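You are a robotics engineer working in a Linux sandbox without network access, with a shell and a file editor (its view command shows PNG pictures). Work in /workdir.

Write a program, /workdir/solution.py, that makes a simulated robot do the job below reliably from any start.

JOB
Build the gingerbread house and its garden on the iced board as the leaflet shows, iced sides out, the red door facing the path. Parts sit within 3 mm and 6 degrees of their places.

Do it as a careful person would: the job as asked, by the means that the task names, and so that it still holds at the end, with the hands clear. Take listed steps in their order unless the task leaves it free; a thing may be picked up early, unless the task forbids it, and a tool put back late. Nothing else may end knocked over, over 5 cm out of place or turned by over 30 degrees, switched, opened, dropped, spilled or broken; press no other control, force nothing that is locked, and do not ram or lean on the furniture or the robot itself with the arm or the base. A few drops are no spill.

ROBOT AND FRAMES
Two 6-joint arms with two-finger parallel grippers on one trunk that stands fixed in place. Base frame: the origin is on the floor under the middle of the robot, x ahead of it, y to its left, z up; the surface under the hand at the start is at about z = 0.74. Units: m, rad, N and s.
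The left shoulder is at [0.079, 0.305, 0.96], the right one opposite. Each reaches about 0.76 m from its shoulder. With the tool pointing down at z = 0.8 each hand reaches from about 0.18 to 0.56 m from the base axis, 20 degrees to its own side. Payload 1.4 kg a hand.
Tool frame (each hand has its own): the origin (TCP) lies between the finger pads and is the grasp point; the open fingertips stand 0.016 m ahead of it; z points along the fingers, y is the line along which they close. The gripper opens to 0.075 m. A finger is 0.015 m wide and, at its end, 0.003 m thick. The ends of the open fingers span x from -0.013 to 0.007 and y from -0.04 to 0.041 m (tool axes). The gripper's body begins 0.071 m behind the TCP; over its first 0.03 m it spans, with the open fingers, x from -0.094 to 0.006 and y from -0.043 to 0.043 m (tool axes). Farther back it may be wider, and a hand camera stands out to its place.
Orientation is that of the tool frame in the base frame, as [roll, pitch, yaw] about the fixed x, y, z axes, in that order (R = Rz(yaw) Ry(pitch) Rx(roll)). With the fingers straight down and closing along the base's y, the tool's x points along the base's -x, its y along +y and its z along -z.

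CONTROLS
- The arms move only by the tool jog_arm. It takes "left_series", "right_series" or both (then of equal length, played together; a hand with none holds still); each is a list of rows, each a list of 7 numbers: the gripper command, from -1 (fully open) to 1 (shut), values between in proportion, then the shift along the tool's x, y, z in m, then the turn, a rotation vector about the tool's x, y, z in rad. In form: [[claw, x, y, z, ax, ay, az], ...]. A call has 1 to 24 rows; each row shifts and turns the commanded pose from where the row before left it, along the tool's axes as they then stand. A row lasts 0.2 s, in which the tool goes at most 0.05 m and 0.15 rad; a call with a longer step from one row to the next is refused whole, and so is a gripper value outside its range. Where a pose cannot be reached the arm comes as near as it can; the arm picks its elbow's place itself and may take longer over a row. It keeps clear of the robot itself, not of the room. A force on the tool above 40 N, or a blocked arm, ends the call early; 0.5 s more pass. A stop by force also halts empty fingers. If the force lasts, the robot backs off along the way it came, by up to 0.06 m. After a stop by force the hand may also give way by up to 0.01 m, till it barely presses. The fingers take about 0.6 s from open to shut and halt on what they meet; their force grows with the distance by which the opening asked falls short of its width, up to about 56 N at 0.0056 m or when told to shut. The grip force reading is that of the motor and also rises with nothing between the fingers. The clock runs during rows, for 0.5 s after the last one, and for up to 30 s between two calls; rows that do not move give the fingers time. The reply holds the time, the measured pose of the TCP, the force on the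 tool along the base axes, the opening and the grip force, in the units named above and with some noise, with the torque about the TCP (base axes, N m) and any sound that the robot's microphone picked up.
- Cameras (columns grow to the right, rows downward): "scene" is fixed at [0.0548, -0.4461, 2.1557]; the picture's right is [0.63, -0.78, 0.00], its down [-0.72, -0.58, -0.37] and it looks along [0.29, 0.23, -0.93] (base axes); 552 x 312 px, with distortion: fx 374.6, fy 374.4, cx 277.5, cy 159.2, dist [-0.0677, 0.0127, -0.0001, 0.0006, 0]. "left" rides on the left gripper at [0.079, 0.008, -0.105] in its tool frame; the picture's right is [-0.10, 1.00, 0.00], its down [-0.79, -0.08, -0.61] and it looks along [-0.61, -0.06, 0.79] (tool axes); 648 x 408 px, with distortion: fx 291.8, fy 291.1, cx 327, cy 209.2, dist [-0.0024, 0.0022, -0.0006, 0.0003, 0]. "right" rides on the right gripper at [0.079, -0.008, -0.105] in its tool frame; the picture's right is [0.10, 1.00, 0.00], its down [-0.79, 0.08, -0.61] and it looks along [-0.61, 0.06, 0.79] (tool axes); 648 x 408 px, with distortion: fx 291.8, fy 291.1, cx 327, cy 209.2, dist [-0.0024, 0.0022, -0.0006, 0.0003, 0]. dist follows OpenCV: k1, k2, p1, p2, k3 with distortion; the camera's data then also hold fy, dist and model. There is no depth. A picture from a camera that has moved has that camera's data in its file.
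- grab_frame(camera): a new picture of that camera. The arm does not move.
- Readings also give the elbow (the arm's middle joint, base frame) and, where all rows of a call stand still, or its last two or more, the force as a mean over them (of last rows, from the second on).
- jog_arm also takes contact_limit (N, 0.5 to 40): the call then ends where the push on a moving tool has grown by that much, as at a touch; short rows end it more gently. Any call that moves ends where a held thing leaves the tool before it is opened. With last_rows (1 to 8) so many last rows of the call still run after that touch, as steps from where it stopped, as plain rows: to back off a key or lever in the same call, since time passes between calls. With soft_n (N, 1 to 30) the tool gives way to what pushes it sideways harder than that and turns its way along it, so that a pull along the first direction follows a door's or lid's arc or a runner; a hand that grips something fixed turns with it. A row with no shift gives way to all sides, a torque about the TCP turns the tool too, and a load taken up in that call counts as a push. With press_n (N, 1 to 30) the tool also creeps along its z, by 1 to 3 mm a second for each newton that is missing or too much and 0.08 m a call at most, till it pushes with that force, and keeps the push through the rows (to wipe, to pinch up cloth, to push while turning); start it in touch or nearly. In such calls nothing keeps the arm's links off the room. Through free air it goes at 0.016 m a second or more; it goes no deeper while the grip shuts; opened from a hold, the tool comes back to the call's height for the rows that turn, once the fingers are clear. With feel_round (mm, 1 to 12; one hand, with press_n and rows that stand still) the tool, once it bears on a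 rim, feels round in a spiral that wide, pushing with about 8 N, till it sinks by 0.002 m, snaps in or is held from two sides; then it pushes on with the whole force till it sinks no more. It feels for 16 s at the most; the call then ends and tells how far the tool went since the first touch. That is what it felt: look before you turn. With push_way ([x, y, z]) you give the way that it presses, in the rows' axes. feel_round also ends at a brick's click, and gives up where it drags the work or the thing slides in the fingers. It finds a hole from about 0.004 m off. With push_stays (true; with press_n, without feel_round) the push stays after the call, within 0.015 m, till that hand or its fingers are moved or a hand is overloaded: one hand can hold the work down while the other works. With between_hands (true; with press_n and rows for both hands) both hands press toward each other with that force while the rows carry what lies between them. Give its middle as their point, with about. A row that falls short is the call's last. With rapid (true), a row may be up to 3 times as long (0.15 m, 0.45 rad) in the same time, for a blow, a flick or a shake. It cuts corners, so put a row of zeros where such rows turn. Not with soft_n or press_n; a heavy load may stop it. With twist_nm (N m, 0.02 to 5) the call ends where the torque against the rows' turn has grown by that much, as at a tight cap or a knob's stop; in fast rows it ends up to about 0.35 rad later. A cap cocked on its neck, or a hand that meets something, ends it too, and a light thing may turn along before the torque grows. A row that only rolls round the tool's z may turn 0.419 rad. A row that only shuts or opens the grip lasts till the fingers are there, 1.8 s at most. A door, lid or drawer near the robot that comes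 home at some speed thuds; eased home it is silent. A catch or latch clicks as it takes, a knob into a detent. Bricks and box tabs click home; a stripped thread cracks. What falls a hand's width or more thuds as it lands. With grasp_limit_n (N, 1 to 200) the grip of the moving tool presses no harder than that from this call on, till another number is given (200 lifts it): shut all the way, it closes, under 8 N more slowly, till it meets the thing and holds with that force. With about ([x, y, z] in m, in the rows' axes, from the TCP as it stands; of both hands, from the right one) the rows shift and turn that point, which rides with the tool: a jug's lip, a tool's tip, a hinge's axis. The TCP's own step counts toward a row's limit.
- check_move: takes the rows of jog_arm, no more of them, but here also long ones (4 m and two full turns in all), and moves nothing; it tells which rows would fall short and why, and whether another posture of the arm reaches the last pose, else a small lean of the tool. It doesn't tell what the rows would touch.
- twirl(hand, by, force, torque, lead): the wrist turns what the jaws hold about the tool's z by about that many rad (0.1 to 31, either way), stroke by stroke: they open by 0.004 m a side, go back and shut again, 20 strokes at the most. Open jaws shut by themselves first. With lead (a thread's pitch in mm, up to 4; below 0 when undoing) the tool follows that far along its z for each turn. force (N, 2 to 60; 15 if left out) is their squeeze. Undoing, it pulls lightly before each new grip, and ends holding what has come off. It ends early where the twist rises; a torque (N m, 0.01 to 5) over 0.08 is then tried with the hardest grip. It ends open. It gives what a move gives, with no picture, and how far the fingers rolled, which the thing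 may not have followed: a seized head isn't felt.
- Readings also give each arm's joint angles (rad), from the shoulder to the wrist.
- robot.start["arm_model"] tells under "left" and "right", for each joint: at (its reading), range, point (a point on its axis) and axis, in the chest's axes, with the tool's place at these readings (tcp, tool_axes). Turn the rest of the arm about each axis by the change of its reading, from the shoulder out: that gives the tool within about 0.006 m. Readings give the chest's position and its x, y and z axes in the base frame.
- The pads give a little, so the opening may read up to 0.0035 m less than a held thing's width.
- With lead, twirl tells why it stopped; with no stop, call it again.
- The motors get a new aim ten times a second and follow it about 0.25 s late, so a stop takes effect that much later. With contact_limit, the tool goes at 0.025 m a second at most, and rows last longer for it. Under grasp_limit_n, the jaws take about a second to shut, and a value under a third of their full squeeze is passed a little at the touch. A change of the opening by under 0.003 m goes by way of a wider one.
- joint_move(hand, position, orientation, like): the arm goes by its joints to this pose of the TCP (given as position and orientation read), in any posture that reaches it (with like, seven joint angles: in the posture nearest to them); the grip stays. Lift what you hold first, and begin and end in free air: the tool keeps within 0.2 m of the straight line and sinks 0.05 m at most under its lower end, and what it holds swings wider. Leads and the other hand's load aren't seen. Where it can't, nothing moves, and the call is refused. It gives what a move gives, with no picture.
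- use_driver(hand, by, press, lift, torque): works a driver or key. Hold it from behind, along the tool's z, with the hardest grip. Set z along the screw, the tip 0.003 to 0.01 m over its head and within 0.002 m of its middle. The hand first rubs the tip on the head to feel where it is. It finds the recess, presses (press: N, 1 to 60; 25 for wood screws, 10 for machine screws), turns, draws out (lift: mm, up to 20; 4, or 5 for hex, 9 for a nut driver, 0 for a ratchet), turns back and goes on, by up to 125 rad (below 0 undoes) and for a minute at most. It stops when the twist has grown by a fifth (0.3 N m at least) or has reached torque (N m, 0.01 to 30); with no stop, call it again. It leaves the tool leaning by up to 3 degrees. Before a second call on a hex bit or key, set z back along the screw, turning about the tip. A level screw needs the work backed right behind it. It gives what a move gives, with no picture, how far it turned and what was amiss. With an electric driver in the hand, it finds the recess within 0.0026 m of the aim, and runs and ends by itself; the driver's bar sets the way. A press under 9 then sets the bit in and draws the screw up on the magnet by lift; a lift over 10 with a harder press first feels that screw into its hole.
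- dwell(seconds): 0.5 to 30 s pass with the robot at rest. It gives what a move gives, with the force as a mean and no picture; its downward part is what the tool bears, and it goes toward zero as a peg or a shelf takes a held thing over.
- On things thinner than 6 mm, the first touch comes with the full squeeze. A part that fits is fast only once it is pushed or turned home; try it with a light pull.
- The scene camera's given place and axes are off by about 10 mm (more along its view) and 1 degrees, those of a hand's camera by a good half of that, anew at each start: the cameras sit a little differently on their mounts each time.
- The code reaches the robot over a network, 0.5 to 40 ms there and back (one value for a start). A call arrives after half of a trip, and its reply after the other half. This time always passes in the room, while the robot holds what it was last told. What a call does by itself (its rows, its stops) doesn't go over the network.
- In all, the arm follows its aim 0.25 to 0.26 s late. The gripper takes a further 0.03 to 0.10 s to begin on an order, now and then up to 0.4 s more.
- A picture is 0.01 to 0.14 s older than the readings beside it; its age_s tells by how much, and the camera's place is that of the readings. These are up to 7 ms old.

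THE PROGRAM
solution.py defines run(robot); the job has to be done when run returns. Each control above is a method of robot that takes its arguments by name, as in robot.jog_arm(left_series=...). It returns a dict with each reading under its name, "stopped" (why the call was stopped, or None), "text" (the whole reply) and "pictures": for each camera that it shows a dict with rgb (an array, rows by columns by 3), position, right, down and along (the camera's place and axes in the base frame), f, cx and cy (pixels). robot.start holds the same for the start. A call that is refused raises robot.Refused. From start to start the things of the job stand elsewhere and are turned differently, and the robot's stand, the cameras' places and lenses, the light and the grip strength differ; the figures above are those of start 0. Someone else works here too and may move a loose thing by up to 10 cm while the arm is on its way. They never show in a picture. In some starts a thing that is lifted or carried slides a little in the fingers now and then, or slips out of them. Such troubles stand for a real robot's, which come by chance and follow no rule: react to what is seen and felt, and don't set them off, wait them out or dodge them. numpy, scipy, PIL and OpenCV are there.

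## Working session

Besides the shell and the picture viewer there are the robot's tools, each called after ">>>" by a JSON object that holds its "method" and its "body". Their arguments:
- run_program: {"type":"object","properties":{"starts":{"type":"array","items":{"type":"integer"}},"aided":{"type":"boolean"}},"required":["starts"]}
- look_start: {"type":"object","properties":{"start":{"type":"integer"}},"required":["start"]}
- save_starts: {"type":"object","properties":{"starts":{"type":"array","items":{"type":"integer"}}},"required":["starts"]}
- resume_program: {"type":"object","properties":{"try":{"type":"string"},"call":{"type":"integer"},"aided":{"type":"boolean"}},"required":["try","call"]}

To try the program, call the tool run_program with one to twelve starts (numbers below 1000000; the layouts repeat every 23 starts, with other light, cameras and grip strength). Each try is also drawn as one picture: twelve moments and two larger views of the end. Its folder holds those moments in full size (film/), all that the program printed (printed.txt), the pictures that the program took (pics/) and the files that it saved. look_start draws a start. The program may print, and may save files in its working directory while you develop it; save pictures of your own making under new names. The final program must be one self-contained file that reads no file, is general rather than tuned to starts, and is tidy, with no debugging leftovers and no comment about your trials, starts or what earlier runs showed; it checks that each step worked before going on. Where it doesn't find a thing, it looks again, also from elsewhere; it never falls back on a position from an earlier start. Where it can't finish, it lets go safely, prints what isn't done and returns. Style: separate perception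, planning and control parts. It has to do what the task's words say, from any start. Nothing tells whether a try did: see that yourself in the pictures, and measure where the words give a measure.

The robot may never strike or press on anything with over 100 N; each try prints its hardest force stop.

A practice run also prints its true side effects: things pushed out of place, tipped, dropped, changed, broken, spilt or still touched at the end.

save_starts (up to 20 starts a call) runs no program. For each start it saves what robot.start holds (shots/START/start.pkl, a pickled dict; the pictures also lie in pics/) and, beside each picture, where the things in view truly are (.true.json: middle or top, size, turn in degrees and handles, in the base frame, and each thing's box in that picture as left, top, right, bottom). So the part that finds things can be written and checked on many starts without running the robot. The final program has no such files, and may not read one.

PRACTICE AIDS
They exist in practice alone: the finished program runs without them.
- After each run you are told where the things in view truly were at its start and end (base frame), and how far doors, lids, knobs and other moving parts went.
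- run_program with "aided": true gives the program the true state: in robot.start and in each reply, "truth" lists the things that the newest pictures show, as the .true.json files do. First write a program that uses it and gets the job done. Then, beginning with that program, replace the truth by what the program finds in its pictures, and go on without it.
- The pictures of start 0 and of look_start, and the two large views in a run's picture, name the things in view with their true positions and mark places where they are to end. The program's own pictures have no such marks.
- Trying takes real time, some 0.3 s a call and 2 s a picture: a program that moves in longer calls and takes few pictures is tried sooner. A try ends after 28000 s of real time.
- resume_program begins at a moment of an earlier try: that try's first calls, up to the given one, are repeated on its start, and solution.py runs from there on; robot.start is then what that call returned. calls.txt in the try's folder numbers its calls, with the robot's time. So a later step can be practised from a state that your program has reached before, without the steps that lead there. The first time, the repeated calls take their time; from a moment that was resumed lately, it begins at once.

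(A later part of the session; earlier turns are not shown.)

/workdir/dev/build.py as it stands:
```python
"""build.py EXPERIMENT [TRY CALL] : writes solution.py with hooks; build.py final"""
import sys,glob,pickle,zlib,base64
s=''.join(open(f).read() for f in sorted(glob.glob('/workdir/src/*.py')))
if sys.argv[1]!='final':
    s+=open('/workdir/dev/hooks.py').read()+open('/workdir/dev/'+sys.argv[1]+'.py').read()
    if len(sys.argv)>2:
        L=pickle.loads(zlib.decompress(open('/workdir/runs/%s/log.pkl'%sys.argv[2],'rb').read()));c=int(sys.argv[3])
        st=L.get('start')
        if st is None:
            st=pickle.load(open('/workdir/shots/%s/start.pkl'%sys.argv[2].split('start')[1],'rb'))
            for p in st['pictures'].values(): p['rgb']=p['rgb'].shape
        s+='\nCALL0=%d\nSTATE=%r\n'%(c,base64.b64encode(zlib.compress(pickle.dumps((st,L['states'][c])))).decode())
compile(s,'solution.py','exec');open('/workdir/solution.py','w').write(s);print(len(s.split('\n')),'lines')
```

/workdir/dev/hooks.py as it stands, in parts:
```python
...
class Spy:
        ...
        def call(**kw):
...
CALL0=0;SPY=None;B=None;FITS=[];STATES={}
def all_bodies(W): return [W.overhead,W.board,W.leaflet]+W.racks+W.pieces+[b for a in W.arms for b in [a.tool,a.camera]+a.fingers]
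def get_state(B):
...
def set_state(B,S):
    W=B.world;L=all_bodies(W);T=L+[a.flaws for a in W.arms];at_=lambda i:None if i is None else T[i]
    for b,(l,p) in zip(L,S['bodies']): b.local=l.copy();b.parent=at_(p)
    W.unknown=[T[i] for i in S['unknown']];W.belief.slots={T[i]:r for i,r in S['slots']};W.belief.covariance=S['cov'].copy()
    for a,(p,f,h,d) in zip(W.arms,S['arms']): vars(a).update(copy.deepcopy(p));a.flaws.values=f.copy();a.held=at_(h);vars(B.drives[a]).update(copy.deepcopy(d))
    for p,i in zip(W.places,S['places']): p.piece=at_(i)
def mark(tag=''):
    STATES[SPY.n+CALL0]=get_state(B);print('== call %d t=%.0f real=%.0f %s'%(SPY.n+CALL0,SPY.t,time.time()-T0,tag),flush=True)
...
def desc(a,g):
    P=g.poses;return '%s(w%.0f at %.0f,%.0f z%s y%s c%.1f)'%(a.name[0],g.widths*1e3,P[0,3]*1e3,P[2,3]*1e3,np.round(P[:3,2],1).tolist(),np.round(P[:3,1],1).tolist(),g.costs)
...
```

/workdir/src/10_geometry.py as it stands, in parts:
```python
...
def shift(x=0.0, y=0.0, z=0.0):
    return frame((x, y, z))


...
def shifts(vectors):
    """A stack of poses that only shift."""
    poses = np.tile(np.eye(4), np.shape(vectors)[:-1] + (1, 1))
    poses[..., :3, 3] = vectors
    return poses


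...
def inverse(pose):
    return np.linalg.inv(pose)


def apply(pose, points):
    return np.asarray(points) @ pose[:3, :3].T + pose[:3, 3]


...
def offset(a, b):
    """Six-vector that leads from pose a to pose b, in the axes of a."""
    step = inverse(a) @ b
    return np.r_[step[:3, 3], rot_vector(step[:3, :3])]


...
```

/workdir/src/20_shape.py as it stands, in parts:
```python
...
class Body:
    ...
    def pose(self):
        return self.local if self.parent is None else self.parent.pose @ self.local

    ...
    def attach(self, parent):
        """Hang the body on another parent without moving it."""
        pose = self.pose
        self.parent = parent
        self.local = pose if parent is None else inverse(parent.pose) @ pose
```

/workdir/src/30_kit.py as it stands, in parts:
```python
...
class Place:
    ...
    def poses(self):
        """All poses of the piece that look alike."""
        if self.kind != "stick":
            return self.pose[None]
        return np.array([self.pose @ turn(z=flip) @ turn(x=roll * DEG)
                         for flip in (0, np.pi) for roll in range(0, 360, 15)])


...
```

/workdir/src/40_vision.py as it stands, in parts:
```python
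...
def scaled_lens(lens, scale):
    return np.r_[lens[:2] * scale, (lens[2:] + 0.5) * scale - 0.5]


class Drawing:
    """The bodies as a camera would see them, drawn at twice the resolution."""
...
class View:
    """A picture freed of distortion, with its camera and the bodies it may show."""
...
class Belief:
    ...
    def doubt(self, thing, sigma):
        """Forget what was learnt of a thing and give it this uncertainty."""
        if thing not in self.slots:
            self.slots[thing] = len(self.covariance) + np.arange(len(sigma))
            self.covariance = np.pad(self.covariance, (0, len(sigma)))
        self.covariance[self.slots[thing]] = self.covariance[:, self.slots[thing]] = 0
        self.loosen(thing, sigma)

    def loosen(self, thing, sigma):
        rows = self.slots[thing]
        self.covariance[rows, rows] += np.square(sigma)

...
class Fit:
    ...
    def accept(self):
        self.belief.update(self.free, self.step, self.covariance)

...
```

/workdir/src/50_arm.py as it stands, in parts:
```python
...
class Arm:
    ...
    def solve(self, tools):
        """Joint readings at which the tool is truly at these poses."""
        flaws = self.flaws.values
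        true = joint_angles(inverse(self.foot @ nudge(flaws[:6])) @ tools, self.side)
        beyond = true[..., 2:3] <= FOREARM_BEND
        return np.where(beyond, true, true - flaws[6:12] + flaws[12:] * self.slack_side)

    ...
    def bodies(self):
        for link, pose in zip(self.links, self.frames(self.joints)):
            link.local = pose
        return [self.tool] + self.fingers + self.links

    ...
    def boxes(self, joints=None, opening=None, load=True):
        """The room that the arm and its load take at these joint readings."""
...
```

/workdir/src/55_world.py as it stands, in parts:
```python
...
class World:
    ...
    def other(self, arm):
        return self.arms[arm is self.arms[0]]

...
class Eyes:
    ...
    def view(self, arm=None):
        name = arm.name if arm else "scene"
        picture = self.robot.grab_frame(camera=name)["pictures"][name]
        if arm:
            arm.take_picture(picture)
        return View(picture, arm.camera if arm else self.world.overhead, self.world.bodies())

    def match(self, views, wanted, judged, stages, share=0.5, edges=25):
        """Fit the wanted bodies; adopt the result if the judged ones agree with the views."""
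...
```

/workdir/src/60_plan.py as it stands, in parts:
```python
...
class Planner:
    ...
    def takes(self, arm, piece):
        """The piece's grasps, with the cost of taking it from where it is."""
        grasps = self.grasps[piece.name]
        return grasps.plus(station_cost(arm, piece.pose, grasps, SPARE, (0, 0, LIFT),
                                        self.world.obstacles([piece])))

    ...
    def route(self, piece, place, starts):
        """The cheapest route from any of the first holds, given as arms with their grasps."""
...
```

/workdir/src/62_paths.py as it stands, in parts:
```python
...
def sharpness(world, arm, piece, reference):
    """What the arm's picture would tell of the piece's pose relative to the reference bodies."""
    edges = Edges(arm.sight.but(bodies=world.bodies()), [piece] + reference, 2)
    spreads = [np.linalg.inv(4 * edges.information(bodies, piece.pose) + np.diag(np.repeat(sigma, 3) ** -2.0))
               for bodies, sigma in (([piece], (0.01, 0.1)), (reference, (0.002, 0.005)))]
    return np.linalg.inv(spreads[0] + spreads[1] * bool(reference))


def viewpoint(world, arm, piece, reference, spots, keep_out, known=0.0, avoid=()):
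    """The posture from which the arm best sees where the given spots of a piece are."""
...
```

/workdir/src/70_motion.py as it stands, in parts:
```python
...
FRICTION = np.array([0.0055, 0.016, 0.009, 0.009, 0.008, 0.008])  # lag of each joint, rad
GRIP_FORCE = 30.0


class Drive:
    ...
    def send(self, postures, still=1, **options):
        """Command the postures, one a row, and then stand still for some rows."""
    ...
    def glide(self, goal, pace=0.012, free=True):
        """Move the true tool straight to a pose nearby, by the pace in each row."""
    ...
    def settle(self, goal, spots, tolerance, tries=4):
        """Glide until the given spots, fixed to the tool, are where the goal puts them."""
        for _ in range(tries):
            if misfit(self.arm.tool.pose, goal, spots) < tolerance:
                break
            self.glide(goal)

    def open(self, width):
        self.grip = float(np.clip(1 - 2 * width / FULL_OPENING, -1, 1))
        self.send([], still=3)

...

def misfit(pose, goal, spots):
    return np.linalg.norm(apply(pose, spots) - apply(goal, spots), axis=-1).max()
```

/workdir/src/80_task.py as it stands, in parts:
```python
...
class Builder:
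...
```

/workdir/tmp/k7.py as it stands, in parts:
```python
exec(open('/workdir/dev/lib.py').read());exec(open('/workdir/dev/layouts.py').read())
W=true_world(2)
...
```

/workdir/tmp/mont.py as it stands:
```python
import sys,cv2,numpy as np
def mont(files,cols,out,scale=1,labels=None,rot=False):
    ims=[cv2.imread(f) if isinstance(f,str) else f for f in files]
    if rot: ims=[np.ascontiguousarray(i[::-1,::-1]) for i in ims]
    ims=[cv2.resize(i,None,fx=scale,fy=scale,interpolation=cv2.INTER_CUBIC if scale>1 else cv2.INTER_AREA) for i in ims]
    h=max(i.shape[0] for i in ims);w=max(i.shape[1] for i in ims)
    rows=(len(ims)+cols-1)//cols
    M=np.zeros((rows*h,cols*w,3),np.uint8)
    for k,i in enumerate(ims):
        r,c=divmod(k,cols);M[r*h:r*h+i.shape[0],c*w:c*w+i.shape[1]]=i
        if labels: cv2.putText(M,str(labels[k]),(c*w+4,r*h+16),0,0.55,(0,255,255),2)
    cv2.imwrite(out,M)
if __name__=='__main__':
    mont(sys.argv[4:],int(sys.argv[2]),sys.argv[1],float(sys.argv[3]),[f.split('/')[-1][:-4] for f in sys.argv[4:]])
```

```bash
cd /workdir && for n in 016 017 018 019; do echo "--- $n"; head -c 1800 runs/${n}_start2/solution.py; head -c 1500 runs/${n}_start2/printed.txt; ls runs/${n}_start2; done; echo; head -c 2500 runs/022_start2/printed.txt; echo; head -c 1200 runs/023_start2/solution.py;head -c 2500 runs/023_start2/printed.txt
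```

```text
--- 016
import numpy as np
def run(robot):
    T=[robot.start['time']]
    def go(w,n=1):
        r=robot.jog_arm(left_series=[[1-2*w/75,0,0,0,0,0,0]]*n);dt=r['time']-T[0];T[0]=r['time']
        return r['left_grip_width']*1e3,r['left_finger_force'],dt,'heard' in r['text']
    for target in np.arange(7.2,4,-0.2):
        s='%.1f: '%target
        for k in range(6):
            a=go(12);e=a[0]-12
            b=go(target-e)
            s+='(e%.1f %.1f %.1fN %.1fs) '%(e,*b[:3])
            if a[3] or b[3]: print(s,'BROKE',a[3],b[3]);return
        print(s)
7.2: (e0.1 7.1 3.4N 0.9s) (e-0.1 7.9 0.1N 1.0s) (e0.0 6.8 0.5N 1.0s) (e-0.2 7.0 0.0N 0.9s) (e0.0 8.1 0.0N 0.7s) (e0.2 6.8 4.8N 1.0s) 
7.0: (e0.3 6.7 6.0N 0.8s) (e0.1 6.8 0.7N 0.9s) (e-0.2 7.0 0.3N 0.9s) (e0.1 6.6 4.9N 0.7s) (e-0.2 7.8 0.1N 0.8s) (e-0.3 7.6 0.0N 1.0s) 
6.8: (e-0.2 7.6 0.0N 0.9s) (e0.3 6.9 1.6N 5.5s) (e0.3 6.8 5.3N 0.7s) (e0.1 6.8 6.4N 1.0s) (e0.2 7.1 5.8N 0.9s) (e-0.1 7.2 0.4N 0.9s) 
6.6: (e-0.1 6.8 5.3N 0.7s) (e-0.1 7.0 6.0N 0.7s) (e-0.1 7.2 6.0N 1.0s) (e-0.1 7.1 6.7N 0.9s) (e-0.2 7.7 0.1N 0.9s) (e-0.3 7.6 0.1N 0.7s) 
6.4: (e-0.4 7.1 0.7N 0.8s) (e0.1 7.3 0.2N 1.2s)  BROKE False True
calls.txt
film
film.png
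printed.txt
solution.py
--- 017
import numpy as np,pickle
def run(robot):
    T=[robot.start['time']];L=[]
    def go(w,n=1,**k):
        r=robot.jog_arm(right_series=[[1-2*w/75,0,0,0,0,0,0]]*n,**k);dt=r['time']-T[0];T[0]=r['time']
        return r['right_grip_width']*1e3,r['right_finger_force'],dt
    for s in (12,20):
        for w in np.arange(8.5,4.4,-0.1):
            a=go(s);b=go(w);L.append((s,w)+a+b)
    for k in range(30):
        a=go(12);b=go(6.7);L.append((-12,6.7)+a+b)
    np.save('grip.npy',np.array(L))
calls.txt
film
film.png
grip.npy
printed.txt
solution.py
--- 018
import numpy as np,pickle
def run(robot):
    T=[robot.start['time']];L=[];P=[]
    def go(w,n=1,**k):
        r=robot.jog_arm(right_series=[[1-2*w/75,0,0,0,0,0,0]]*n,**k);dt=r['time']-T[0]
        robot.dwell(seconds=0.5)
        P.append(robot.grab_frame(camera='right')['pictures']['right']['rgb'])
        q=robot.dwell(seconds=0.5);T[0]=q['time']
        L.append((w,r['right_grip_width']*1e3,q['right_grip_width']*1e3,r['right_finger_force'],dt))
    for k in range(26):
        go(12);go(6.7)
    for k in range(10):
        go(20);go(11);go(6.7)
    np.save('grip.npy',np.array(L))
calls.txt
film
film.png
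grip.npy
pics
printed.txt
solution.py
--- 019
import numpy as np
S=0.995
def run(robot):
    T=[robot.start['time']]
    def go(w,n=1):
        r=robot.jog_arm(left_series=[[1-2*w/75,0,0,0,0,0,0]]*n);dt=r['time']-T[0];T[0]=r['time']
        return r['left_grip_width']*1e3,r['left_finger_force'],dt,'heard' in r['text']
    def phase(n):
        R=np.array([go(w)[0] for w in (17,13)*n]);k=np.round((R-R[-1])/4/S)*4
        x=R-k*S
        for _ in range(3):
            m=np.median(x);x=x-np.round((x-m)/S)*S
        return x.mean(),x.std()
    best=3.0
    for trial in range(40):
        a,sd=phase(2)
        C=2*(a-S*np.arange(3,9))-10;F=5.6*(7.3-C);i=np.argmin(np.abs(F-best-1))
        if not best-1<F[i]<best+3.5: go(8.8);continue
        a,sd=phase(6)
        C=2*(a-S*np.arange(3,9))-10;F=5.6*(7.3-C);i=np.argmin(np.abs(F-best-1))
        if not best-0.5<F[i]<best+2.2: go(8.8);continue
        b=go(C[i]);print('start %.2f sd %.2f ctrl %.2f predicted %.1f got'%(a,sd,C[i],F[i]),b)
        if b[3]: return
        best=max(best,b[1])
start 13.20 sd 0.19 ctrl 6.45 predicted 4.7 got (20.8, 0.1, 1.1999999999999957, True)
calls.txt
film
film.png
printed.txt
solution.py

start 15.18 sd 0.10 ctrl 6.44 predicted 5.2 got 6.8 3.8N 0.9s False
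start 15.11 sd 0.15 ctrl 6.29 predicted 6.1 got 6.8 5.4N 1.0s False
start 14.92 sd 0.17 ctrl 5.92 predicted 8.3 got 7.1 5.9N 0.9s False
start 14.91 sd 0.20 ctrl 5.89 predicted 8.5 got 7.1 5.8N 0.7s False
start 14.90 sd 0.17 ctrl 5.87 predicted 8.6 got 7.0 6.5N 0.9s False
start 14.87 sd 0.09 ctrl 5.81 predicted 8.9 got 7.0 6.1N 0.7s False
start 14.93 sd 0.12 ctrl 5.94 predicted 8.2 got 7.0 5.6N 1.0s False
start 14.82 sd 0.14 ctrl 5.72 predicted 9.5 got 7.1 5.9N 1.0s False
start 14.92 sd 0.06 ctrl 5.91 predicted 8.3 got 6.8 6.4N 0.9s False
start 14.98 sd 0.17 ctrl 6.04 predicted 7.6 got 6.9 5.7N 1.0s False
start 14.95 sd 0.12 ctrl 5.96 predicted 8.0 got 7.1 5.9N 0.9s False
start 14.97 sd 0.14 ctrl 6.02 predicted 7.7 got 7.0 6.1N 1.0s False
start 14.92 sd 0.16 ctrl 5.91 predicted 8.3 got 6.9 5.9N 0.9s False
start 14.97 sd 0.15 ctrl 6.02 predicted 7.7 got 7.1 5.9N 0.7s False
start 14.87 sd 0.18 ctrl 5.82 predicted 8.9 got 6.7 6.3N 1.4s False
start 14.98 sd 0.14 ctrl 6.04 predicted 7.6 got 6.9 6.0N 0.7s False
start 14.84 sd 0.18 ctrl 5.74 predicted 9.4 got 7.1 6.2N 1.0s False
start 14.97 sd 0.20 ctrl 6.02 predicted 7.7 got 6.9 6.9N 0.7s False
start 14.97 sd 0.20 ctrl 6.02 predicted 7.7 got 7.0 6.2N 1.0s False
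start 14.94 sd 0.12 ctrl 5.94 predicted 8.2 got 6.9 6.0N 0.7s False
start 14.94 sd 0.09 ctrl 5.94 predicted 8.2 got 6.9 6.3N 0.9s False
start 14.90 sd 0.13 ctrl 5.87 predicted 8.6 got 7.2 6.3N 0.8s False
start 14.94 sd 0.11 ctrl 5.94 predicted 8.2 got 7.0 6.1N 0.9s False
start 14.96 sd 0.10 ctrl 5.99 predicted 7.9 got 6.8 5.9N 0.8s False
start 14.94 sd 0.09 ctrl 5.94 predicted 8.2 got 6.7 5.9N 0.9s False
start 14.88 sd 0.10 ctrl 5.84 predicted 8.8 got 6.7 6.6N 1.0s False
start 14.90 sd 0.15 ctrl 5.86 predicted 8.6 got 7.2 6.3N 0.7s False
start 14.91 sd 0.11 ctrl 5.89 predicted 8.5 got 7.0 5.6N 0.8s False
start 14.84 sd 0.13 ctrl 5.74 predicted 9.4 got 7.0 6.1N 0.9s False
start 14.90 sd 0.11 ctrl 5.87 predicted 8.6 got 7.0 6.6N 1.0s False
start 14.98 sd 0.12 ctrl 6.04 predicted 7.6 got 6.8 5.9N 1.1s False
start 14.86 sd 0.15 ctrl 5.79 predicted 9.1 got 7.0 6.5N 1.0s False
start 14.86 sd 0.21 ctrl 5.79 predicted 9.1 got 6.8 6.4N 1.0s False
start 14.82 sd 0.18 ctrl 5.72 predicted 9.5 got 6.9 6.8N 0.9s False
start 14.92 sd 0.12 ctrl 5.91 predicted 8.3 got 6.9 6.3N 1.0s False
start 14.85 sd 0.09 ctrl 5.77 predicted 9.2 got 7.2 6.4N 0.9s False
start 14.97 sd 0.11 ctrl 6.01 predicted 7.7 got 6.7 
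import numpy as np
S=0.995
def run(robot):
    T=[robot.start['time']]
    def go(w,n=1):
        r=robot.jog_arm(left_series=[[1-2*w/75,0,0,0,0,0,0]]*n);dt=r['time']-T[0];T[0]=r['time']
        return r['left_grip_width']*1e3,r['left_finger_force'],dt,'heard' in r['text']
    def phase(n):
        R=np.array([go(w)[0] for w in (19,15)*n]);k=np.round((R-R[-1])/4/S)*4
        x=R-k*S
        for _ in range(3):
            m=np.median(x);x=x-np.round((x-m)/S)*S
        return x.mean(),x.std()
    last=6.0
    for trial in range(22):
        a,sd=phase(3)
        C=2*(a-S*np.arange(3,14))-10;i=np.argmin(np.abs(C-last+0.5))
        if not last-0.9<C[i]<last-0.15: go(9.2);continue
        b=go(C[i]+0.55);print('start %.2f ctrl %.2f got %.1f %.1fN %.1fs'%(a,C[i],*b[:3]),b[3])
        if b[3]: return
        last=C[i]
start 14.73 ctrl 5.52 got 6.9 8.4N 0.7s False
start 15.46 ctrl 5.00 got 6.8 11.0N 0.9s False
start 15.18 ctrl 4.43 got 5.7 45.3N 1.0s True
```

```bash
cd /workdir && cat > solution.py <<'E'
import numpy as np
def run(robot):
    T=[robot.start['time']]
    def go(w,n=1,**k):
        r=robot.jog_arm(left_series=[[1-2*w/75,0,0,0,0,0,0]]*n,right_series=[[1-2*w/75,0,0,0,0,0,0]]*n,**k);dt=r['time']-T[0];T[0]=r['time']
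        return r['left_grip_width']*1e3,r['right_grip_width']*1e3,r['left_finger_force'],r['right_finger_force'],dt
    L=[]
    for k in range(8):
        L.append([go(0),go(20.7),go(6.5)])
    L=np.array(L);np.set_printoptions(precision=2,suppress=True,linewidth=200)
    print('shut',L[:,0].mean(0),'open',L[:,1].mean(0)[:2],L[:,1].std(0)[:2],'ask6.5',L[:,2].mean(0)[:2],L[:,2].std(0)[:2])
    L=[]
    for k in range(6):
        L.append([go(75),go(20.7),go(6.5)])
    L=np.array(L)
    print('full',L[:,0].mean(0),'open',L[:,1].mean(0)[:2],L[:,1].std(0)[:2],'ask6.5',L[:,2].mean(0)[:2],L[:,2].std(0)[:2])
E
```

```text
(no output)
```

>>> {"method": "run_program", "body": {"starts": [3,7,12,40], "aided": true}}

```text
start 3: the program ran to its end; ended at 42 s after 42 calls; force stops 0; side effects: none; picture: runs/024_start3/film.png
truly, at the start (base frame, m): gingerbread door gable middle [0.532, 0.384, 0.806], turned -108.0 degrees; gingerbread window gable middle [0.487, 0.25, 0.806], turned -108.0 degrees; gingerbread side wall middle [0.43, 0.419, 0.775], turned -108.0 degrees; gingerbread side wall middle [0.385, 0.284, 0.775], turned -108.0 degrees; gingerbread roof panel middle [0.481, 0.401, 0.79], turned -108.0 degrees; gingerbread roof panel middle [0.436, 0.267, 0.79], turned -108.0 degrees; peppermint stick middle [0.619, -0.291, 0.771], turned 17.0 degrees; tall gingerbread tree middle [0.548, -0.232, 0.791], turned -73.0 degrees; small gingerbread tree middle [0.57, -0.302, 0.781], turned -73.0 degrees; gingerbread fence middle [0.496, -0.246, 0.769], turned -73.0 degrees; gingerbread fence middle [0.519, -0.32, 0.769], turned -73.0 degrees; candy cane middle [0.538, -0.382, 0.784], turned -73.0 degrees; candy cane middle [0.593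, -0.376, 0.784], turned -73.0 degrees; wall panel rack middle [0.459, 0.334, 0.749], turned -108.0 degrees; garden piece rack middle [0.569, -0.307, 0.755], turned -73.0 degrees
truly, at the end (base frame, m): gingerbread door gable middle [0.532, 0.384, 0.806], turned -108.0 degrees; gingerbread window gable middle [0.487, 0.25, 0.806], turned -108.0 degrees; gingerbread side wall middle [0.43, 0.419, 0.775], turned -108.0 degrees; gingerbread side wall middle [0.385, 0.284, 0.775], turned -108.0 degrees; gingerbread roof panel middle [0.481, 0.401, 0.79], turned -108.0 degrees; gingerbread roof panel middle [0.436, 0.267, 0.79], turned -108.0 degrees; peppermint stick middle [0.619, -0.291, 0.771], turned 17.0 degrees; tall gingerbread tree middle [0.548, -0.232, 0.791], turned -73.0 degrees; small gingerbread tree middle [0.57, -0.302, 0.781], turned -73.0 degrees; gingerbread fence middle [0.496, -0.246, 0.769], turned -73.0 degrees; gingerbread fence middle [0.519, -0.32, 0.769], turned -73.0 degrees; candy cane middle [0.538, -0.382, 0.784], turned -73.0 degrees; candy cane middle [0.593, -0.376, 0.784], turned -73.0 degrees; wall panel rack middle [0.459, 0.334, 0.749], turned -108.0 degrees; garden piece rack middle [0.569, -0.307, 0.755], turned -73.0 degrees
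shut [ 0.08  0.05 42.08 42.48  0.94] open [21.09 21.04] [0.18 0.19] ask6.5 [6.09 6.05] [0.11 0.09]
full [74.87 75.    0.07  0.1   1.12] open [20.67 20.8 ] [0.31 0.18] ask6.5 [6.15 6.72] [0.3  0.56]

start 7: the program ran to its end; ended at 41 s after 42 calls; force stops 0; side effects: none; picture: runs/024_start7/film.png
truly, at the start (base frame, m): gingerbread door gable middle [0.632, 0.411, 0.806], turned -116.0 degrees; gingerbread window gable middle [0.57, 0.283, 0.806], turned -116.0 degrees; gingerbread side wall middle [0.535, 0.458, 0.775], turned -116.0 degrees; gingerbread side wall middle [0.473, 0.331, 0.775], turned -116.0 degrees; gingerbread roof panel middle [0.584, 0.435, 0.79], turned -116.0 degrees; gingerbread roof panel middle [0.522, 0.307, 0.79], turned -116.0 degrees; peppermint stick middle [0.498, -0.231, 0.771], turned 24.0 degrees; tall gingerbread tree middle [0.421, -0.179, 0.791], turned -66.0 degrees; small gingerbread tree middle [0.451, -0.247, 0.781], turned -66.0 degrees; gingerbread fence middle [0.371, -0.199, 0.769], turned -66.0 degrees; gingerbread fence middle [0.402, -0.271, 0.769], turned -66.0 degrees; candy cane middle [0.428, -0.33, 0.784], turned -66.0 degrees; candy cane middle [0.481, -0.318, 0.784], turned -66.0 degrees; garden piece rack middle [0.45, -0.252, 0.755], turned -66.0 degrees; wall panel rack middle [0.553, 0.371, 0.749], turned -116.0 degrees
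truly, at the end (base frame, m): gingerbread door gable middle [0.632, 0.411, 0.806], turned -116.0 degrees; gingerbread window gable middle [0.57, 0.283, 0.806], turned -116.0 degrees; gingerbread side wall middle [0.535, 0.458, 0.775], turned -116.0 degrees; gingerbread side wall middle [0.473, 0.331, 0.775], turned -116.0 degrees; gingerbread roof panel middle [0.584, 0.435, 0.79], turned -116.0 degrees; gingerbread roof panel middle [0.522, 0.307, 0.79], turned -116.0 degrees; peppermint stick middle [0.498, -0.231, 0.771], turned 24.0 degrees; tall gingerbread tree middle [0.421, -0.179, 0.791], turned -66.0 degrees; small gingerbread tree middle [0.451, -0.247, 0.781], turned -66.0 degrees; gingerbread fence middle [0.371, -0.199, 0.769], turned -66.0 degrees; gingerbread fence middle [0.402, -0.271, 0.769], turned -66.0 degrees; candy cane middle [0.428, -0.33, 0.784], turned -66.0 degrees; candy cane middle [0.481, -0.318, 0.784], turned -66.0 degrees; garden piece rack middle [0.45, -0.252, 0.755], turned -66.0 degrees; wall panel rack middle [0.553, 0.371, 0.749], turned -116.0 degrees
shut [ 0.06  0.15 39.96 39.79  0.91] open [21.08 20.95] [0.13 0.1 ] ask6.5 [6.01 6.04] [0.12 0.15]
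full [74.88 74.75  0.07  0.03  1.12] open [20.75 20.53] [0.22 0.24] ask6.5 [6.67 6.85] [0.54 0.43]

start 12: the program ran to its end; ended at 42 s after 42 calls; force stops 0; side effects: none; picture: runs/024_start12/film.png
truly, at the start (base frame, m): gingerbread door gable middle [0.408, 0.36, 0.806], turned -74.0 degrees; gingerbread window gable middle [0.446, 0.224, 0.806], turned -74.0 degrees; gingerbread side wall middle [0.304, 0.331, 0.775], turned -74.0 degrees; gingerbread side wall middle [0.342, 0.194, 0.775], turned -74.0 degrees; gingerbread roof panel middle [0.356, 0.346, 0.79], turned -74.0 degrees; gingerbread roof panel middle [0.394, 0.209, 0.79], turned -74.0 degrees; peppermint stick middle [0.613, -0.374, 0.771], turned -5.0 degrees; tall gingerbread tree middle [0.569, -0.292, 0.791], turned -95.0 degrees; small gingerbread tree middle [0.563, -0.366, 0.781], turned -95.0 degrees; gingerbread fence middle [0.516, -0.286, 0.769], turned -95.0 degrees; gingerbread fence middle [0.509, -0.364, 0.769], turned -95.0 degrees; candy cane middle [0.504, -0.428, 0.784], turned -95.0 degrees; candy cane middle [0.557, -0.443, 0.784], turned -95.0 degrees; wall panel rack middle [0.375, 0.277, 0.749], turned -74.0 degrees; garden piece rack middle [0.561, -0.37, 0.755], turned -95.0 degrees
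truly, at the end (base frame, m): gingerbread door gable middle [0.408, 0.36, 0.806], turned -74.0 degrees; gingerbread window gable middle [0.446, 0.224, 0.806], turned -74.0 degrees; gingerbread side wall middle [0.304, 0.331, 0.775], turned -74.0 degrees; gingerbread side wall middle [0.342, 0.194, 0.775], turned -74.0 degrees; gingerbread roof panel middle [0.356, 0.346, 0.79], turned -74.0 degrees; gingerbread roof panel middle [0.394, 0.209, 0.79], turned -74.0 degrees; peppermint stick middle [0.613, -0.374, 0.771], turned -5.0 degrees; tall gingerbread tree middle [0.569, -0.292, 0.791], turned -95.0 degrees; small gingerbread tree middle [0.563, -0.366, 0.781], turned -95.0 degrees; gingerbread fence middle [0.516, -0.286, 0.769], turned -95.0 degrees; gingerbread fence middle [0.509, -0.364, 0.769], turned -95.0 degrees; candy cane middle [0.504, -0.428, 0.784], turned -95.0 degrees; candy cane middle [0.557, -0.443, 0.784], turned -95.0 degrees; wall panel rack middle [0.375, 0.277, 0.749], turned -74.0 degrees; garden piece rack middle [0.561, -0.37, 0.755], turned -95.0 degrees
shut [ 0.08  0.05 39.95 40.05  0.91] open [20.94 20.99] [0.16 0.16] ask6.5 [5.96 6.  ] [0.11 0.1 ]
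full [74.82 74.88  0.08  0.05  1.15] open [20.97 20.68] [0.21 0.3 ] ask6.5 [6.75 6.93] [0.66 0.51]

start 40: the program ran to its end; ended at 42 s after 42 calls; force stops 0; side effects: none; picture: runs/024_start40/film.png
truly, at the start (base frame, m): gingerbread door gable middle [0.557, 0.309, 0.806], turned -74.0 degrees; gingerbread window gable middle [0.595, 0.172, 0.806], turned -74.0 degrees; gingerbread side wall middle [0.453, 0.28, 0.775], turned -74.0 degrees; gingerbread side wall middle [0.491, 0.143, 0.775], turned -74.0 degrees; gingerbread roof panel middle [0.505, 0.295, 0.79], turned -74.0 degrees; gingerbread roof panel middle [0.543, 0.158, 0.79], turned -74.0 degrees; peppermint stick middle [0.596, -0.403, 0.771], turned -14.0 degrees; tall gingerbread tree middle [0.566, -0.315, 0.791], turned -104.0 degrees; small gingerbread tree middle [0.548, -0.387, 0.781], turned -104.0 degrees; gingerbread fence middle [0.514, -0.3, 0.769], turned -104.0 degrees; gingerbread fence middle [0.495, -0.375, 0.769], turned -104.0 degrees; candy cane middle [0.48, -0.438, 0.784], turned -104.0 degrees; candy cane middle [0.529, -0.461, 0.784], turned -104.0 degrees; iced house board middle [0.555, -0.1, 0.753], turned -90.0 degrees; garden piece rack middle [0.545, -0.39, 0.755], turned -104.0 degrees; wall panel rack middle [0.524, 0.226, 0.749], turned -74.0 degrees
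truly, at the end (base frame, m): gingerbread door gable middle [0.557, 0.309, 0.806], turned -74.0 degrees; gingerbread window gable middle [0.595, 0.172, 0.806], turned -74.0 degrees; gingerbread side wall middle [0.453, 0.28, 0.775], turned -74.0 degrees; gingerbread side wall middle [0.491, 0.143, 0.775], turned -74.0 degrees; gingerbread roof panel middle [0.505, 0.295, 0.79], turned -74.0 degrees; gingerbread roof panel middle [0.543, 0.158, 0.79], turned -74.0 degrees; peppermint stick middle [0.596, -0.403, 0.771], turned -14.0 degrees; tall gingerbread tree middle [0.566, -0.315, 0.791], turned -104.0 degrees; small gingerbread tree middle [0.548, -0.387, 0.781], turned -104.0 degrees; gingerbread fence middle [0.514, -0.3, 0.769], turned -104.0 degrees; gingerbread fence middle [0.495, -0.375, 0.769], turned -104.0 degrees; candy cane middle [0.48, -0.438, 0.784], turned -104.0 degrees; candy cane middle [0.529, -0.461, 0.784], turned -104.0 degrees; iced house board middle [0.555, -0.1, 0.753], turned -90.0 degrees; garden piece rack middle [0.545, -0.39, 0.755], turned -104.0 degrees; wall panel rack middle [0.524, 0.226, 0.749], turned -74.0 degrees
shut [ 0.05  0.05 40.06 40.11  0.9 ] open [21.1 21. ] [0.11 0.13] ask6.5 [6.06 5.92] [0.12 0.14]
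full [74.88 74.85  0.02  0.02  1.13] open [20.52 20.88] [0.32 0.29] ask6.5 [6.72 6.55] [0.59 0.51]
```

```bash
cd /workdir; ls runs | tail -5; cat runs/024*/printed.txt
```

```text
023_start2
024_start12
024_start3
024_start40
024_start7
shut [ 0.08  0.05 39.95 40.05  0.91] open [20.94 20.99] [0.16 0.16] ask6.5 [5.96 6.  ] [0.11 0.1 ]
full [74.82 74.88  0.08  0.05  1.15] open [20.97 20.68] [0.21 0.3 ] ask6.5 [6.75 6.93] [0.66 0.51]
shut [ 0.08  0.05 42.08 42.48  0.94] open [21.09 21.04] [0.18 0.19] ask6.5 [6.09 6.05] [0.11 0.09]
full [74.87 75.    0.07  0.1   1.12] open [20.67 20.8 ] [0.31 0.18] ask6.5 [6.15 6.72] [0.3  0.56]
shut [ 0.05  0.05 40.06 40.11  0.9 ] open [21.1 21. ] [0.11 0.13] ask6.5 [6.06 5.92] [0.12 0.14]
full [74.88 74.85  0.02  0.02  1.13] open [20.52 20.88] [0.32 0.29] ask6.5 [6.72 6.55] [0.59 0.51]
shut [ 0.06  0.15 39.96 39.79  0.91] open [21.08 20.95] [0.13 0.1 ] ask6.5 [6.01 6.04] [0.12 0.15]
full [74.88 74.75  0.07  0.03  1.12] open [20.75 20.53] [0.22 0.24] ask6.5 [6.67 6.85] [0.54 0.43]
```

```bash
cd /workdir && python3 - <<'E'
s=open('src/70_motion.py').read()
a=s.index('    def open(self, width):');b=s.index('def misfit')
s=s[:a]+'''    def jaws(self, width):
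        self.grip = float(np.clip(1 - 2 * width / FULL_OPENING, -1, 1))
        self.send([])

    def prepare(self, width):
        """The jaws step by whole millimetres from where they stand, so they start from shut."""
        self.jaws(0.0)
        self.jaws(width)


'''+s[b:]
s=s.replace("GRIP_FORCE = 30.0\n","")
open('src/70_motion.py','w').write(s)
E
cat > dev/x1.py <<'E'
def pick(B,arm,piece,grasp):
    W=B.world;D=B.drives[arm];members=W.on(piece.parent)
    D.prepare(float(grasp.openings))
    B.go(arm,arm.solve(piece.pose@grasp.poses@shift(z=-STAND_OFF)))
    W.belief.loosen(piece.parent,(0.002,0.002,0,0,0,0.01))
    B.eyes.match([B.eyes.view(arm)],members,members,NORMAL)
    D.settle(piece.pose@grasp.poses@shift(z=-STAND_OFF),PADS,0.0015,2)
    D.glide(piece.pose@grasp.poses)
    B.eyes.match([B.eyes.view(arm)],members,members,FINE)
    D.settle(piece.pose@grasp.poses,PADS,0.001)
    print('  grasp offset',offset(grasp.poses,inverse(piece.pose)@arm.tool.pose)*1e3)
    D.jaws(0.0065);print('  closed',arm.opening,arm.squeeze)
    piece.attach(arm.tool);arm.held=piece;W.belief.doubt(piece,IN_HAND)
    D.glide(shift(z=LIFT)@arm.tool.pose,0.006,False);print('  lifted',arm.opening,arm.squeeze)
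    B.eyes.match([B.eyes.view(arm)],[piece],[piece],NORMAL)
    print('  grasp offset',offset(grasp.poses,inverse(piece.pose)@arm.tool.pose)*1e3)
def main(B):
    W=B.world
    pl=W.places[1];p=W.pieces[0]
    R=B.planner.route(p,pl,[(a,B.planner.takes(a,p)) for a in W.arms]);print(R.cost,[desc(*h) for h in R.holds])
    arm,g=R.holds[0];pick(B,arm,p,g);mark('picked')
    hover=W.board.pose@shifts(pl.way*(pl.depth+HOVER))@pl.pose
    B.go(arm,arm.solve(hover@inverse(p.local)))
    o=W.other(arm);spots=np.array([(-.025,0,-.011),(.025,0,-.011),(0,0,0.03)])
    t=time.time();V=viewpoint(W,o,p,W.on(W.board),spots,arm.boxes(),sharpness(W,arm,p,W.on(W.board)));print('viewpoint',time.time()-t)
    B.go(o,V[0]);mark('hover')
    for k in range(2):
        B.eyes.match([B.eyes.view(a) for a in W.arms],W.on(W.board)+[p],[p],NORMAL if k==0 else FINE)
        hover=W.board.pose@shifts(pl.way*(pl.depth+HOVER))@pl.pose
        print('  piece off',offset(hover,p.pose)*1e3)
        B.drives[arm].settle(hover@inverse(p.local),apply(p.local,spots),0.0004,2)
    B.eyes.match([B.eyes.view(a) for a in W.arms],W.on(W.board)+[p],[p],FINE);print('  piece off',offset(hover,p.pose)*1e3)
    mark('aligned')
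E
python3 dev/build.py x1 008_start2 10
```

```text
1920 lines
```

>>> {"method": "resume_program", "body": {"try": "008_start2", "call": 10, "aided": true}}

```text
start 2: the program ran to its end; ended at 69 s after 28 calls; force stops 0; side effects: gb front is still touched; picture: runs/025_start2/film.png
truly, at the start (base frame, m): gingerbread door gable middle [0.514, 0.335, 0.806], turned -79.0 degrees; gingerbread window gable middle [0.542, 0.195, 0.806], turned -79.0 degrees; gingerbread side wall middle [0.408, 0.313, 0.775], turned -79.0 degrees; gingerbread side wall middle [0.436, 0.174, 0.775], turned -79.0 degrees; gingerbread roof panel middle [0.461, 0.324, 0.79], turned -79.0 degrees; gingerbread roof panel middle [0.489, 0.185, 0.79], turned -79.0 degrees; peppermint stick middle [0.53, -0.442, 0.771], turned -8.0 degrees; tall gingerbread tree middle [0.49, -0.358, 0.791], turned -98.0 degrees; small gingerbread tree middle [0.481, -0.432, 0.781], turned -98.0 degrees; gingerbread fence middle [0.437, -0.349, 0.769], turned -98.0 degrees; gingerbread fence middle [0.427, -0.427, 0.769], turned -98.0 degrees; candy cane middle [0.418, -0.491, 0.784], turned -98.0 degrees; candy cane middle [0.47, -0.508, 0.784], turned -98.0 degrees; wall panel rack middle [0.475, 0.254, 0.749], turned -79.0 degrees; garden piece rack middle [0.478, -0.435, 0.755], turned -98.0 degrees
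truly, at the end (base frame, m): gingerbread door gable middle [0.502, -0.1, 0.832], turned -90.0 degrees; gingerbread window gable middle [0.542, 0.195, 0.806], turned -79.0 degrees; gingerbread side wall middle [0.408, 0.313, 0.775], turned -79.0 degrees; gingerbread side wall middle [0.436, 0.174, 0.775], turned -79.0 degrees; gingerbread roof panel middle [0.461, 0.324, 0.79], turned -79.0 degrees; gingerbread roof panel middle [0.489, 0.185, 0.79], turned -79.0 degrees; peppermint stick middle [0.53, -0.442, 0.771], turned -8.0 degrees; tall gingerbread tree middle [0.49, -0.358, 0.791], turned -98.0 degrees; small gingerbread tree middle [0.481, -0.432, 0.781], turned -98.0 degrees; gingerbread fence middle [0.437, -0.349, 0.769], turned -98.0 degrees; gingerbread fence middle [0.427, -0.427, 0.769], turned -98.0 degrees; candy cane middle [0.418, -0.491, 0.784], turned -98.0 degrees; candy cane middle [0.47, -0.508, 0.784], turned -98.0 degrees; iced house board middle [0.505, -0.1, 0.753], turned -90.0 degrees; wall panel rack middle [0.475, 0.254, 0.749], turned -79.0 degrees; garden piece rack middle [0.478, -0.435, 0.755], turned -98.0 degrees
] miss [-3  6 11  3  0 -5]
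   glide16 l by [ 3.6 -0.1  4.5] left [ 1.   0.2 -0.9] rot 6 | dq [  3  -5 -10  -2  -2   5] miss [ 4  6 -7 -1 -3  4]
   glide17 l by [  5.2 -31.4 -30.9] left [-2.4  0.3 -1.3] rot 8 | dq [  69  -16  152 -201   -7   90] miss [-2 -5 15 -7  2  5]
   fit1 F 18l: panel rack 167/0.53, door gable 211/0.69, window gable 25/0.64, roof 215/0.98, roof 41/0.93, wall 197/0.95 | left hand 1.2/2
   glide19 l by [3.  0.2 1.8] left [-0.1  1.   1.3] rot 5 | dq [  1   9 -23  14  -2  -9] miss [-1 -3 -3  7  4 -5]
   glide20 l by [ 0.1 -1.  -1.3] left [-0.5 -0.2 -1.9] rot 6 | dq [ 1  2  4 -6 -4  5] miss [-1  6 -2  1 -2 -2]
   glide21 l by [0.5 0.2 1.9] left [-0.4 -0.1 -1.3] rot 5 | dq [ 1 -6  2 -2  3  2] miss [-1  3  1 -1 -2  3]
   glide22 l by [0.4 0.1 1.3] left [-0.8 -0.1 -0.8] rot 4 | dq [ 1 -3 -1  1  2 -3] miss [-1  2  1  4 -1 -3]
  grasp offset [ 0.58 -0.85  0.51  3.07 -1.85 -1.12]
  closed 0.0069 5.5
   glide24 l by [ 0.  0. 25.] left [-0.   0.4 -3.9] rot 8 | dq [  0 -31 -46  77   0   0] miss [ 0 11 -3  0  2  2]
  lifted 0.0069 4.9
   fit2 N 25l: door gable 258/0.73 | door gable 0.7/11
  grasp offset [ 0.43 -0.22  0.4  -5.68  0.57 -7.73]
== call 25 t=52 real=32 picked
viewpoint 0.4588334560394287
== call 28 t=63 real=52 hover
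   fit3 N 29l 30r: board 1519/0.82, door gable 735/0.87 | right hand 3.0/2, board 1.7/1
  piece off [-3.59 -1.21 -5.09 -8.74 15.93  7.65]
   glide31 l by [ 0.8 -2.5  4.8] left [-0.8  1.4 -2.5] rot 10 | dq [  0  -7   2  -9 -11  -3] miss [-3  5 -3 11  5 -9]
   glide32 l by [ 0.8 -1.4  2.5] left [-0.7  1.5 -0.8] rot 11 | dq [  0  -4   3 -10  -2  10] miss [-1  3 -8 16  4 -2]
   fit4 F 33l 34r: board 1529/0.82, door gable 745/0.88 | left hand 1.0/3
  piece off [-2.69 -0.57 -2.12 -5.06 12.5   3.42]
   glide35 l by [ 0.3 -1.8  1.9] left [ 0.7 -0.3  1.2] rot 1 | dq [  0  -6  10 -16  -8   1] miss [  1   4 -13  10   2   0]
   glide36 l by [-0.7  0.3 -1.2] left [ 0.9 -0.   0.8] rot 5 | dq [  0  -4  14 -10  -1   0] miss [ -1   3 -10   7   2  -4]
   fit5 F 37l 38r: board 1590/0.83, door gable 761/0.87 | 
  piece off [-0.02  2.23  1.04  5.61  3.05 -0.12]
== call 38 t=69 real=69 aligned
== call 38 t=69 real=69 end; pictures 9
left flaws [  1.   -1.8   0.2   3.4 -25.   -1.    0.2  18.8  11.2 -26.8  12.2  83.1   2.8   0.    0.3   0.   -0.5  -0.3] droop [ 0.  -0.9 -4.6  0.7 -0.4 -2. ]
right flaws [ -0.2   3.2  -0.1  -1.4 -18.2   9.    2.2  12.3   2.8 -27.4  50.2  39.9   3.   -0.1   0.1   0.5   1.6   0. ] droop [ 0.9  0.6 -1.3  0.2  3.3 -1.5]
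```

```bash
cd /workdir && cat > dev/pic.py <<'E'
"""pic.py RUN cols scale call[:cam][:x0,y0,x1,y1] ... -> tmp/a.png ; calls are hook call numbers"""
import sys,glob,json,cv2,numpy as np,re
sys.path.insert(0,'/workdir/tmp')
from mont import mont
import pickle,zlib
def pics_of(run):
    d=glob.glob('/workdir/runs/%s*'%run)[0]
    L=pickle.loads(zlib.decompress(open(d+'/log.pkl','rb').read()))
    fs=[f for f in sorted(glob.glob(d+'/pics/*.png'),key=lambda f:int(f.split('/')[-1].split('_')[0])) if not f.split('/')[-1].startswith('000_')]
    calls=[(i+1+L['call0'],kw['camera']) for i,(n,kw,k) in enumerate(L['log']) if n=='grab_frame']
    fs=fs[len(fs)-len(calls):] if calls else []
    P={c:f for (c,cam),f in zip(calls,fs)}
    for (c,cam),f in zip(calls,fs): assert cam in f,(c,cam,f)
    return d,L,P
if __name__=='__main__':
    d,L,P=pics_of(sys.argv[1]);ims=[];lab=[]
    for a in sys.argv[4:]:
        p=a.split(':');f=P[int(p[0])];I=cv2.imread(f)
        if 'scene' not in f: I=np.ascontiguousarray(I[::-1,::-1])
        if len(p)>1: x0,y0,x1,y1=map(int,p[1].split(','));I=I[y0:y1,x0:x1]
        ims.append(I);lab.append(p[0]+f.split('_')[-1][0])
    mont(ims,int(sys.argv[2]),'/workdir/tmp/a.png',float(sys.argv[3]),lab)
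E
python3 dev/pic.py 025 2 1 37 38
```

```text
(no output)
```

View /workdir/tmp/a.png

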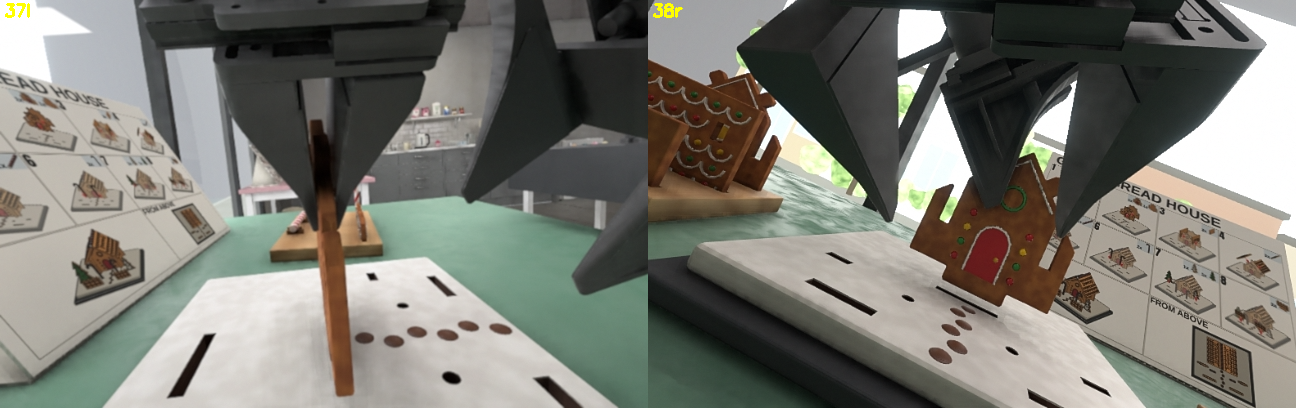

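```bash
cd /workdir && cat > dev/replay.py <<'E'
"""Offline: restore a run's fit and draw it.  exec(open('dev/replay.py').read()); R=Replay('025')"""
exec(open('/workdir/dev/lib.py').read())
sys.path.insert(0,'/workdir/dev')
import zlib
from pic import pics_of
_h=open('/workdir/dev/hooks.py').read()
exec(_h[_h.index('def all_bodies'):_h.index('def mark')])
_PL=[]
class Replay:
    def __init__(s,run):
        s.dir,s.L,s.P=pics_of(run);st=copy.deepcopy(s.L['start'])
        for c,p in st['pictures'].items():
            f=s.dir+'/pics/000_%s.png'%c
            p['rgb']=cv2.imread(f)[:,:,::-1].copy()
        class R: start=st
        s.B=Builder(R);s.W=s.B.world
    def reply(s,call): return s.L['log'][call-1-s.L['call0']][2]
    def view(s,call,cam=None):
        W=s.W
        if call==0:
            cam=cam or 'scene';p=s.B.start['pictures'][cam]
        else:
            name,kw,k=s.L['log'][call-1-s.L['call0']];cam=kw['camera']
            p=dict(k['pictures'][cam],rgb=cv2.imread(s.P[call])[:,:,::-1].copy())
        return View(p,{'scene':W.overhead,'left':W.arms[0].camera,'right':W.arms[1].camera}[cam],W.bodies())
    def at(s,call): set_state(s.B,s.L['states'][call])
    def before_fit(s,i):
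        f=s.L['fits'][i];S=dict(f['state']);c=S['cov']
        if c.ndim==1:
            n=int((np.sqrt(8*len(c)+1)-1)/2);M=np.zeros((n,n));M[np.triu_indices(n)]=c;S['cov']=M+M.T-np.diag(M.diagonal())
        set_state(s.B,S);L=all_bodies(s.W)
        return [s.view(*v) for v in f['views']],[L[k] for k in f['wanted']],f['stages']
    def fit(s,i):
        V,wanted,stages=s.before_fit(i);F=Fit(s.W.belief,V,wanted,stages);F.accept();return F
def crop(I,box,scale=1):
    x0,y0,x1,y1=[int(v*scale) for v in box];return I[y0:y1,x0:x1]
def photo(v):
    I=np.clip(v.photo,0,255).astype(np.uint8)[:,:,::-1];return np.ascontiguousarray(I[::-1,::-1] if v.size[0]>600 else I)
def outline(v,s=4,bodies=None):
    """photo enlarged, with the model's face borders"""
    w=v.but(lens=scaled_lens(v.lens,s/2),size=(v.size[0]*s//2,v.size[1]*s//2));D=Drawing(w,1);F=D.faces
    I=cv2.resize(np.clip(v.photo,0,255).astype(np.uint8)[:,:,::-1],None,fx=s,fy=s,interpolation=cv2.INTER_CUBIC)
    key=D.bodies[F]*100+D.paints[F]
    e=np.zeros(F.shape,bool);e[1:]|=key[1:]!=key[:-1];e[:,1:]|=key[:,1:]!=key[:,:-1]
    I[e]=(0.4*I[e]+0.6*np.array([255,255,0])).astype(np.uint8)
    return np.ascontiguousarray(I[::-1,::-1]) if v.size[0]>600 else I
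E
cat > tmp/t.py <<'E'
exec(open('/workdir/dev/replay.py').read())
R=Replay('025');F=R.fit(5);v=F.views[1].but(bodies=R.W.bodies());box=(250,200,420,330)
a=cv2.resize(crop(photo(v),box),None,fx=4,fy=4,interpolation=cv2.INTER_CUBIC);b=crop(outline(v),box,4)
mont([a,b],2,'tmp/a.png')
E
python3 tmp/t.py
```

```text
[ WARN:0@0.273] global loadsave.cpp:275 findDecoder imread_('/workdir/runs/025_start2/pics/000_scene.png'): can't open/read file: check file path/integrity
Traceback (most recent call last):
  File "/workdir/tmp/t.py", line 2, in <module>
    R=Replay('025');F=R.fit(5);v=F.views[1].but(bodies=R.W.bodies());box=(250,200,420,330)
  File "<string>", line 14, in __init__
TypeError: 'NoneType' object is not subscriptable
```

View /workdir/tmp/a.png

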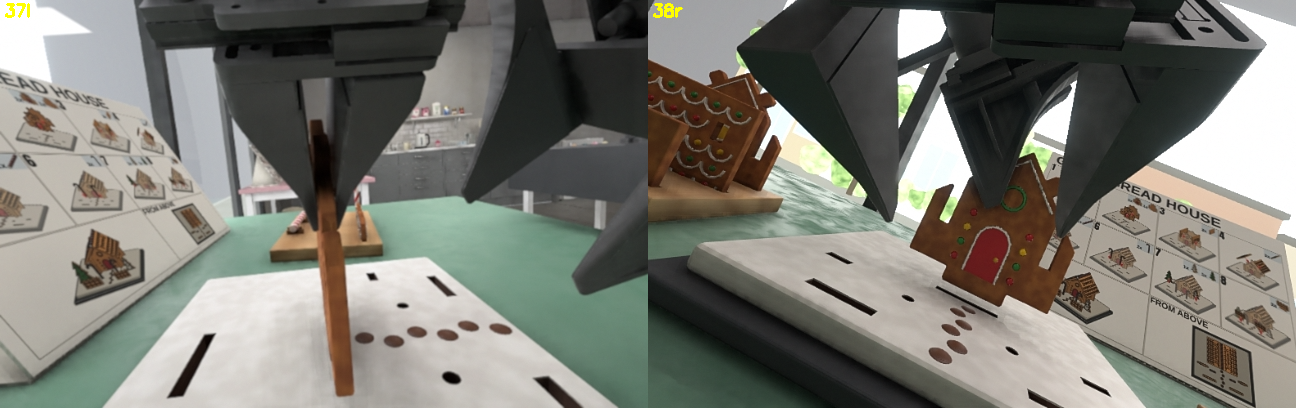

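```bash
cd /workdir && ls runs/025_start2/pics | head -30; python3 - <<'E'
s=open('dev/replay.py').read()
s=s.replace("p['rgb']=cv2.imread(f)[:,:,::-1].copy()","p['rgb']=cv2.imread(f)[:,:,::-1].copy() if _g.glob(f) else np.zeros(p['rgb'],np.uint8)")
open('dev/replay.py','w').write(s)
E
python3 tmp/t.py
```

```text
021_left.json
021_left.png
025_left.json
025_left.png
034_left.json
034_left.png
040_left.json
040_left.png
041_right.json
041_right.png
044_left.json
044_left.png
045_right.json
045_right.png
049_left.json
049_left.png
050_right.json
050_right.png
```

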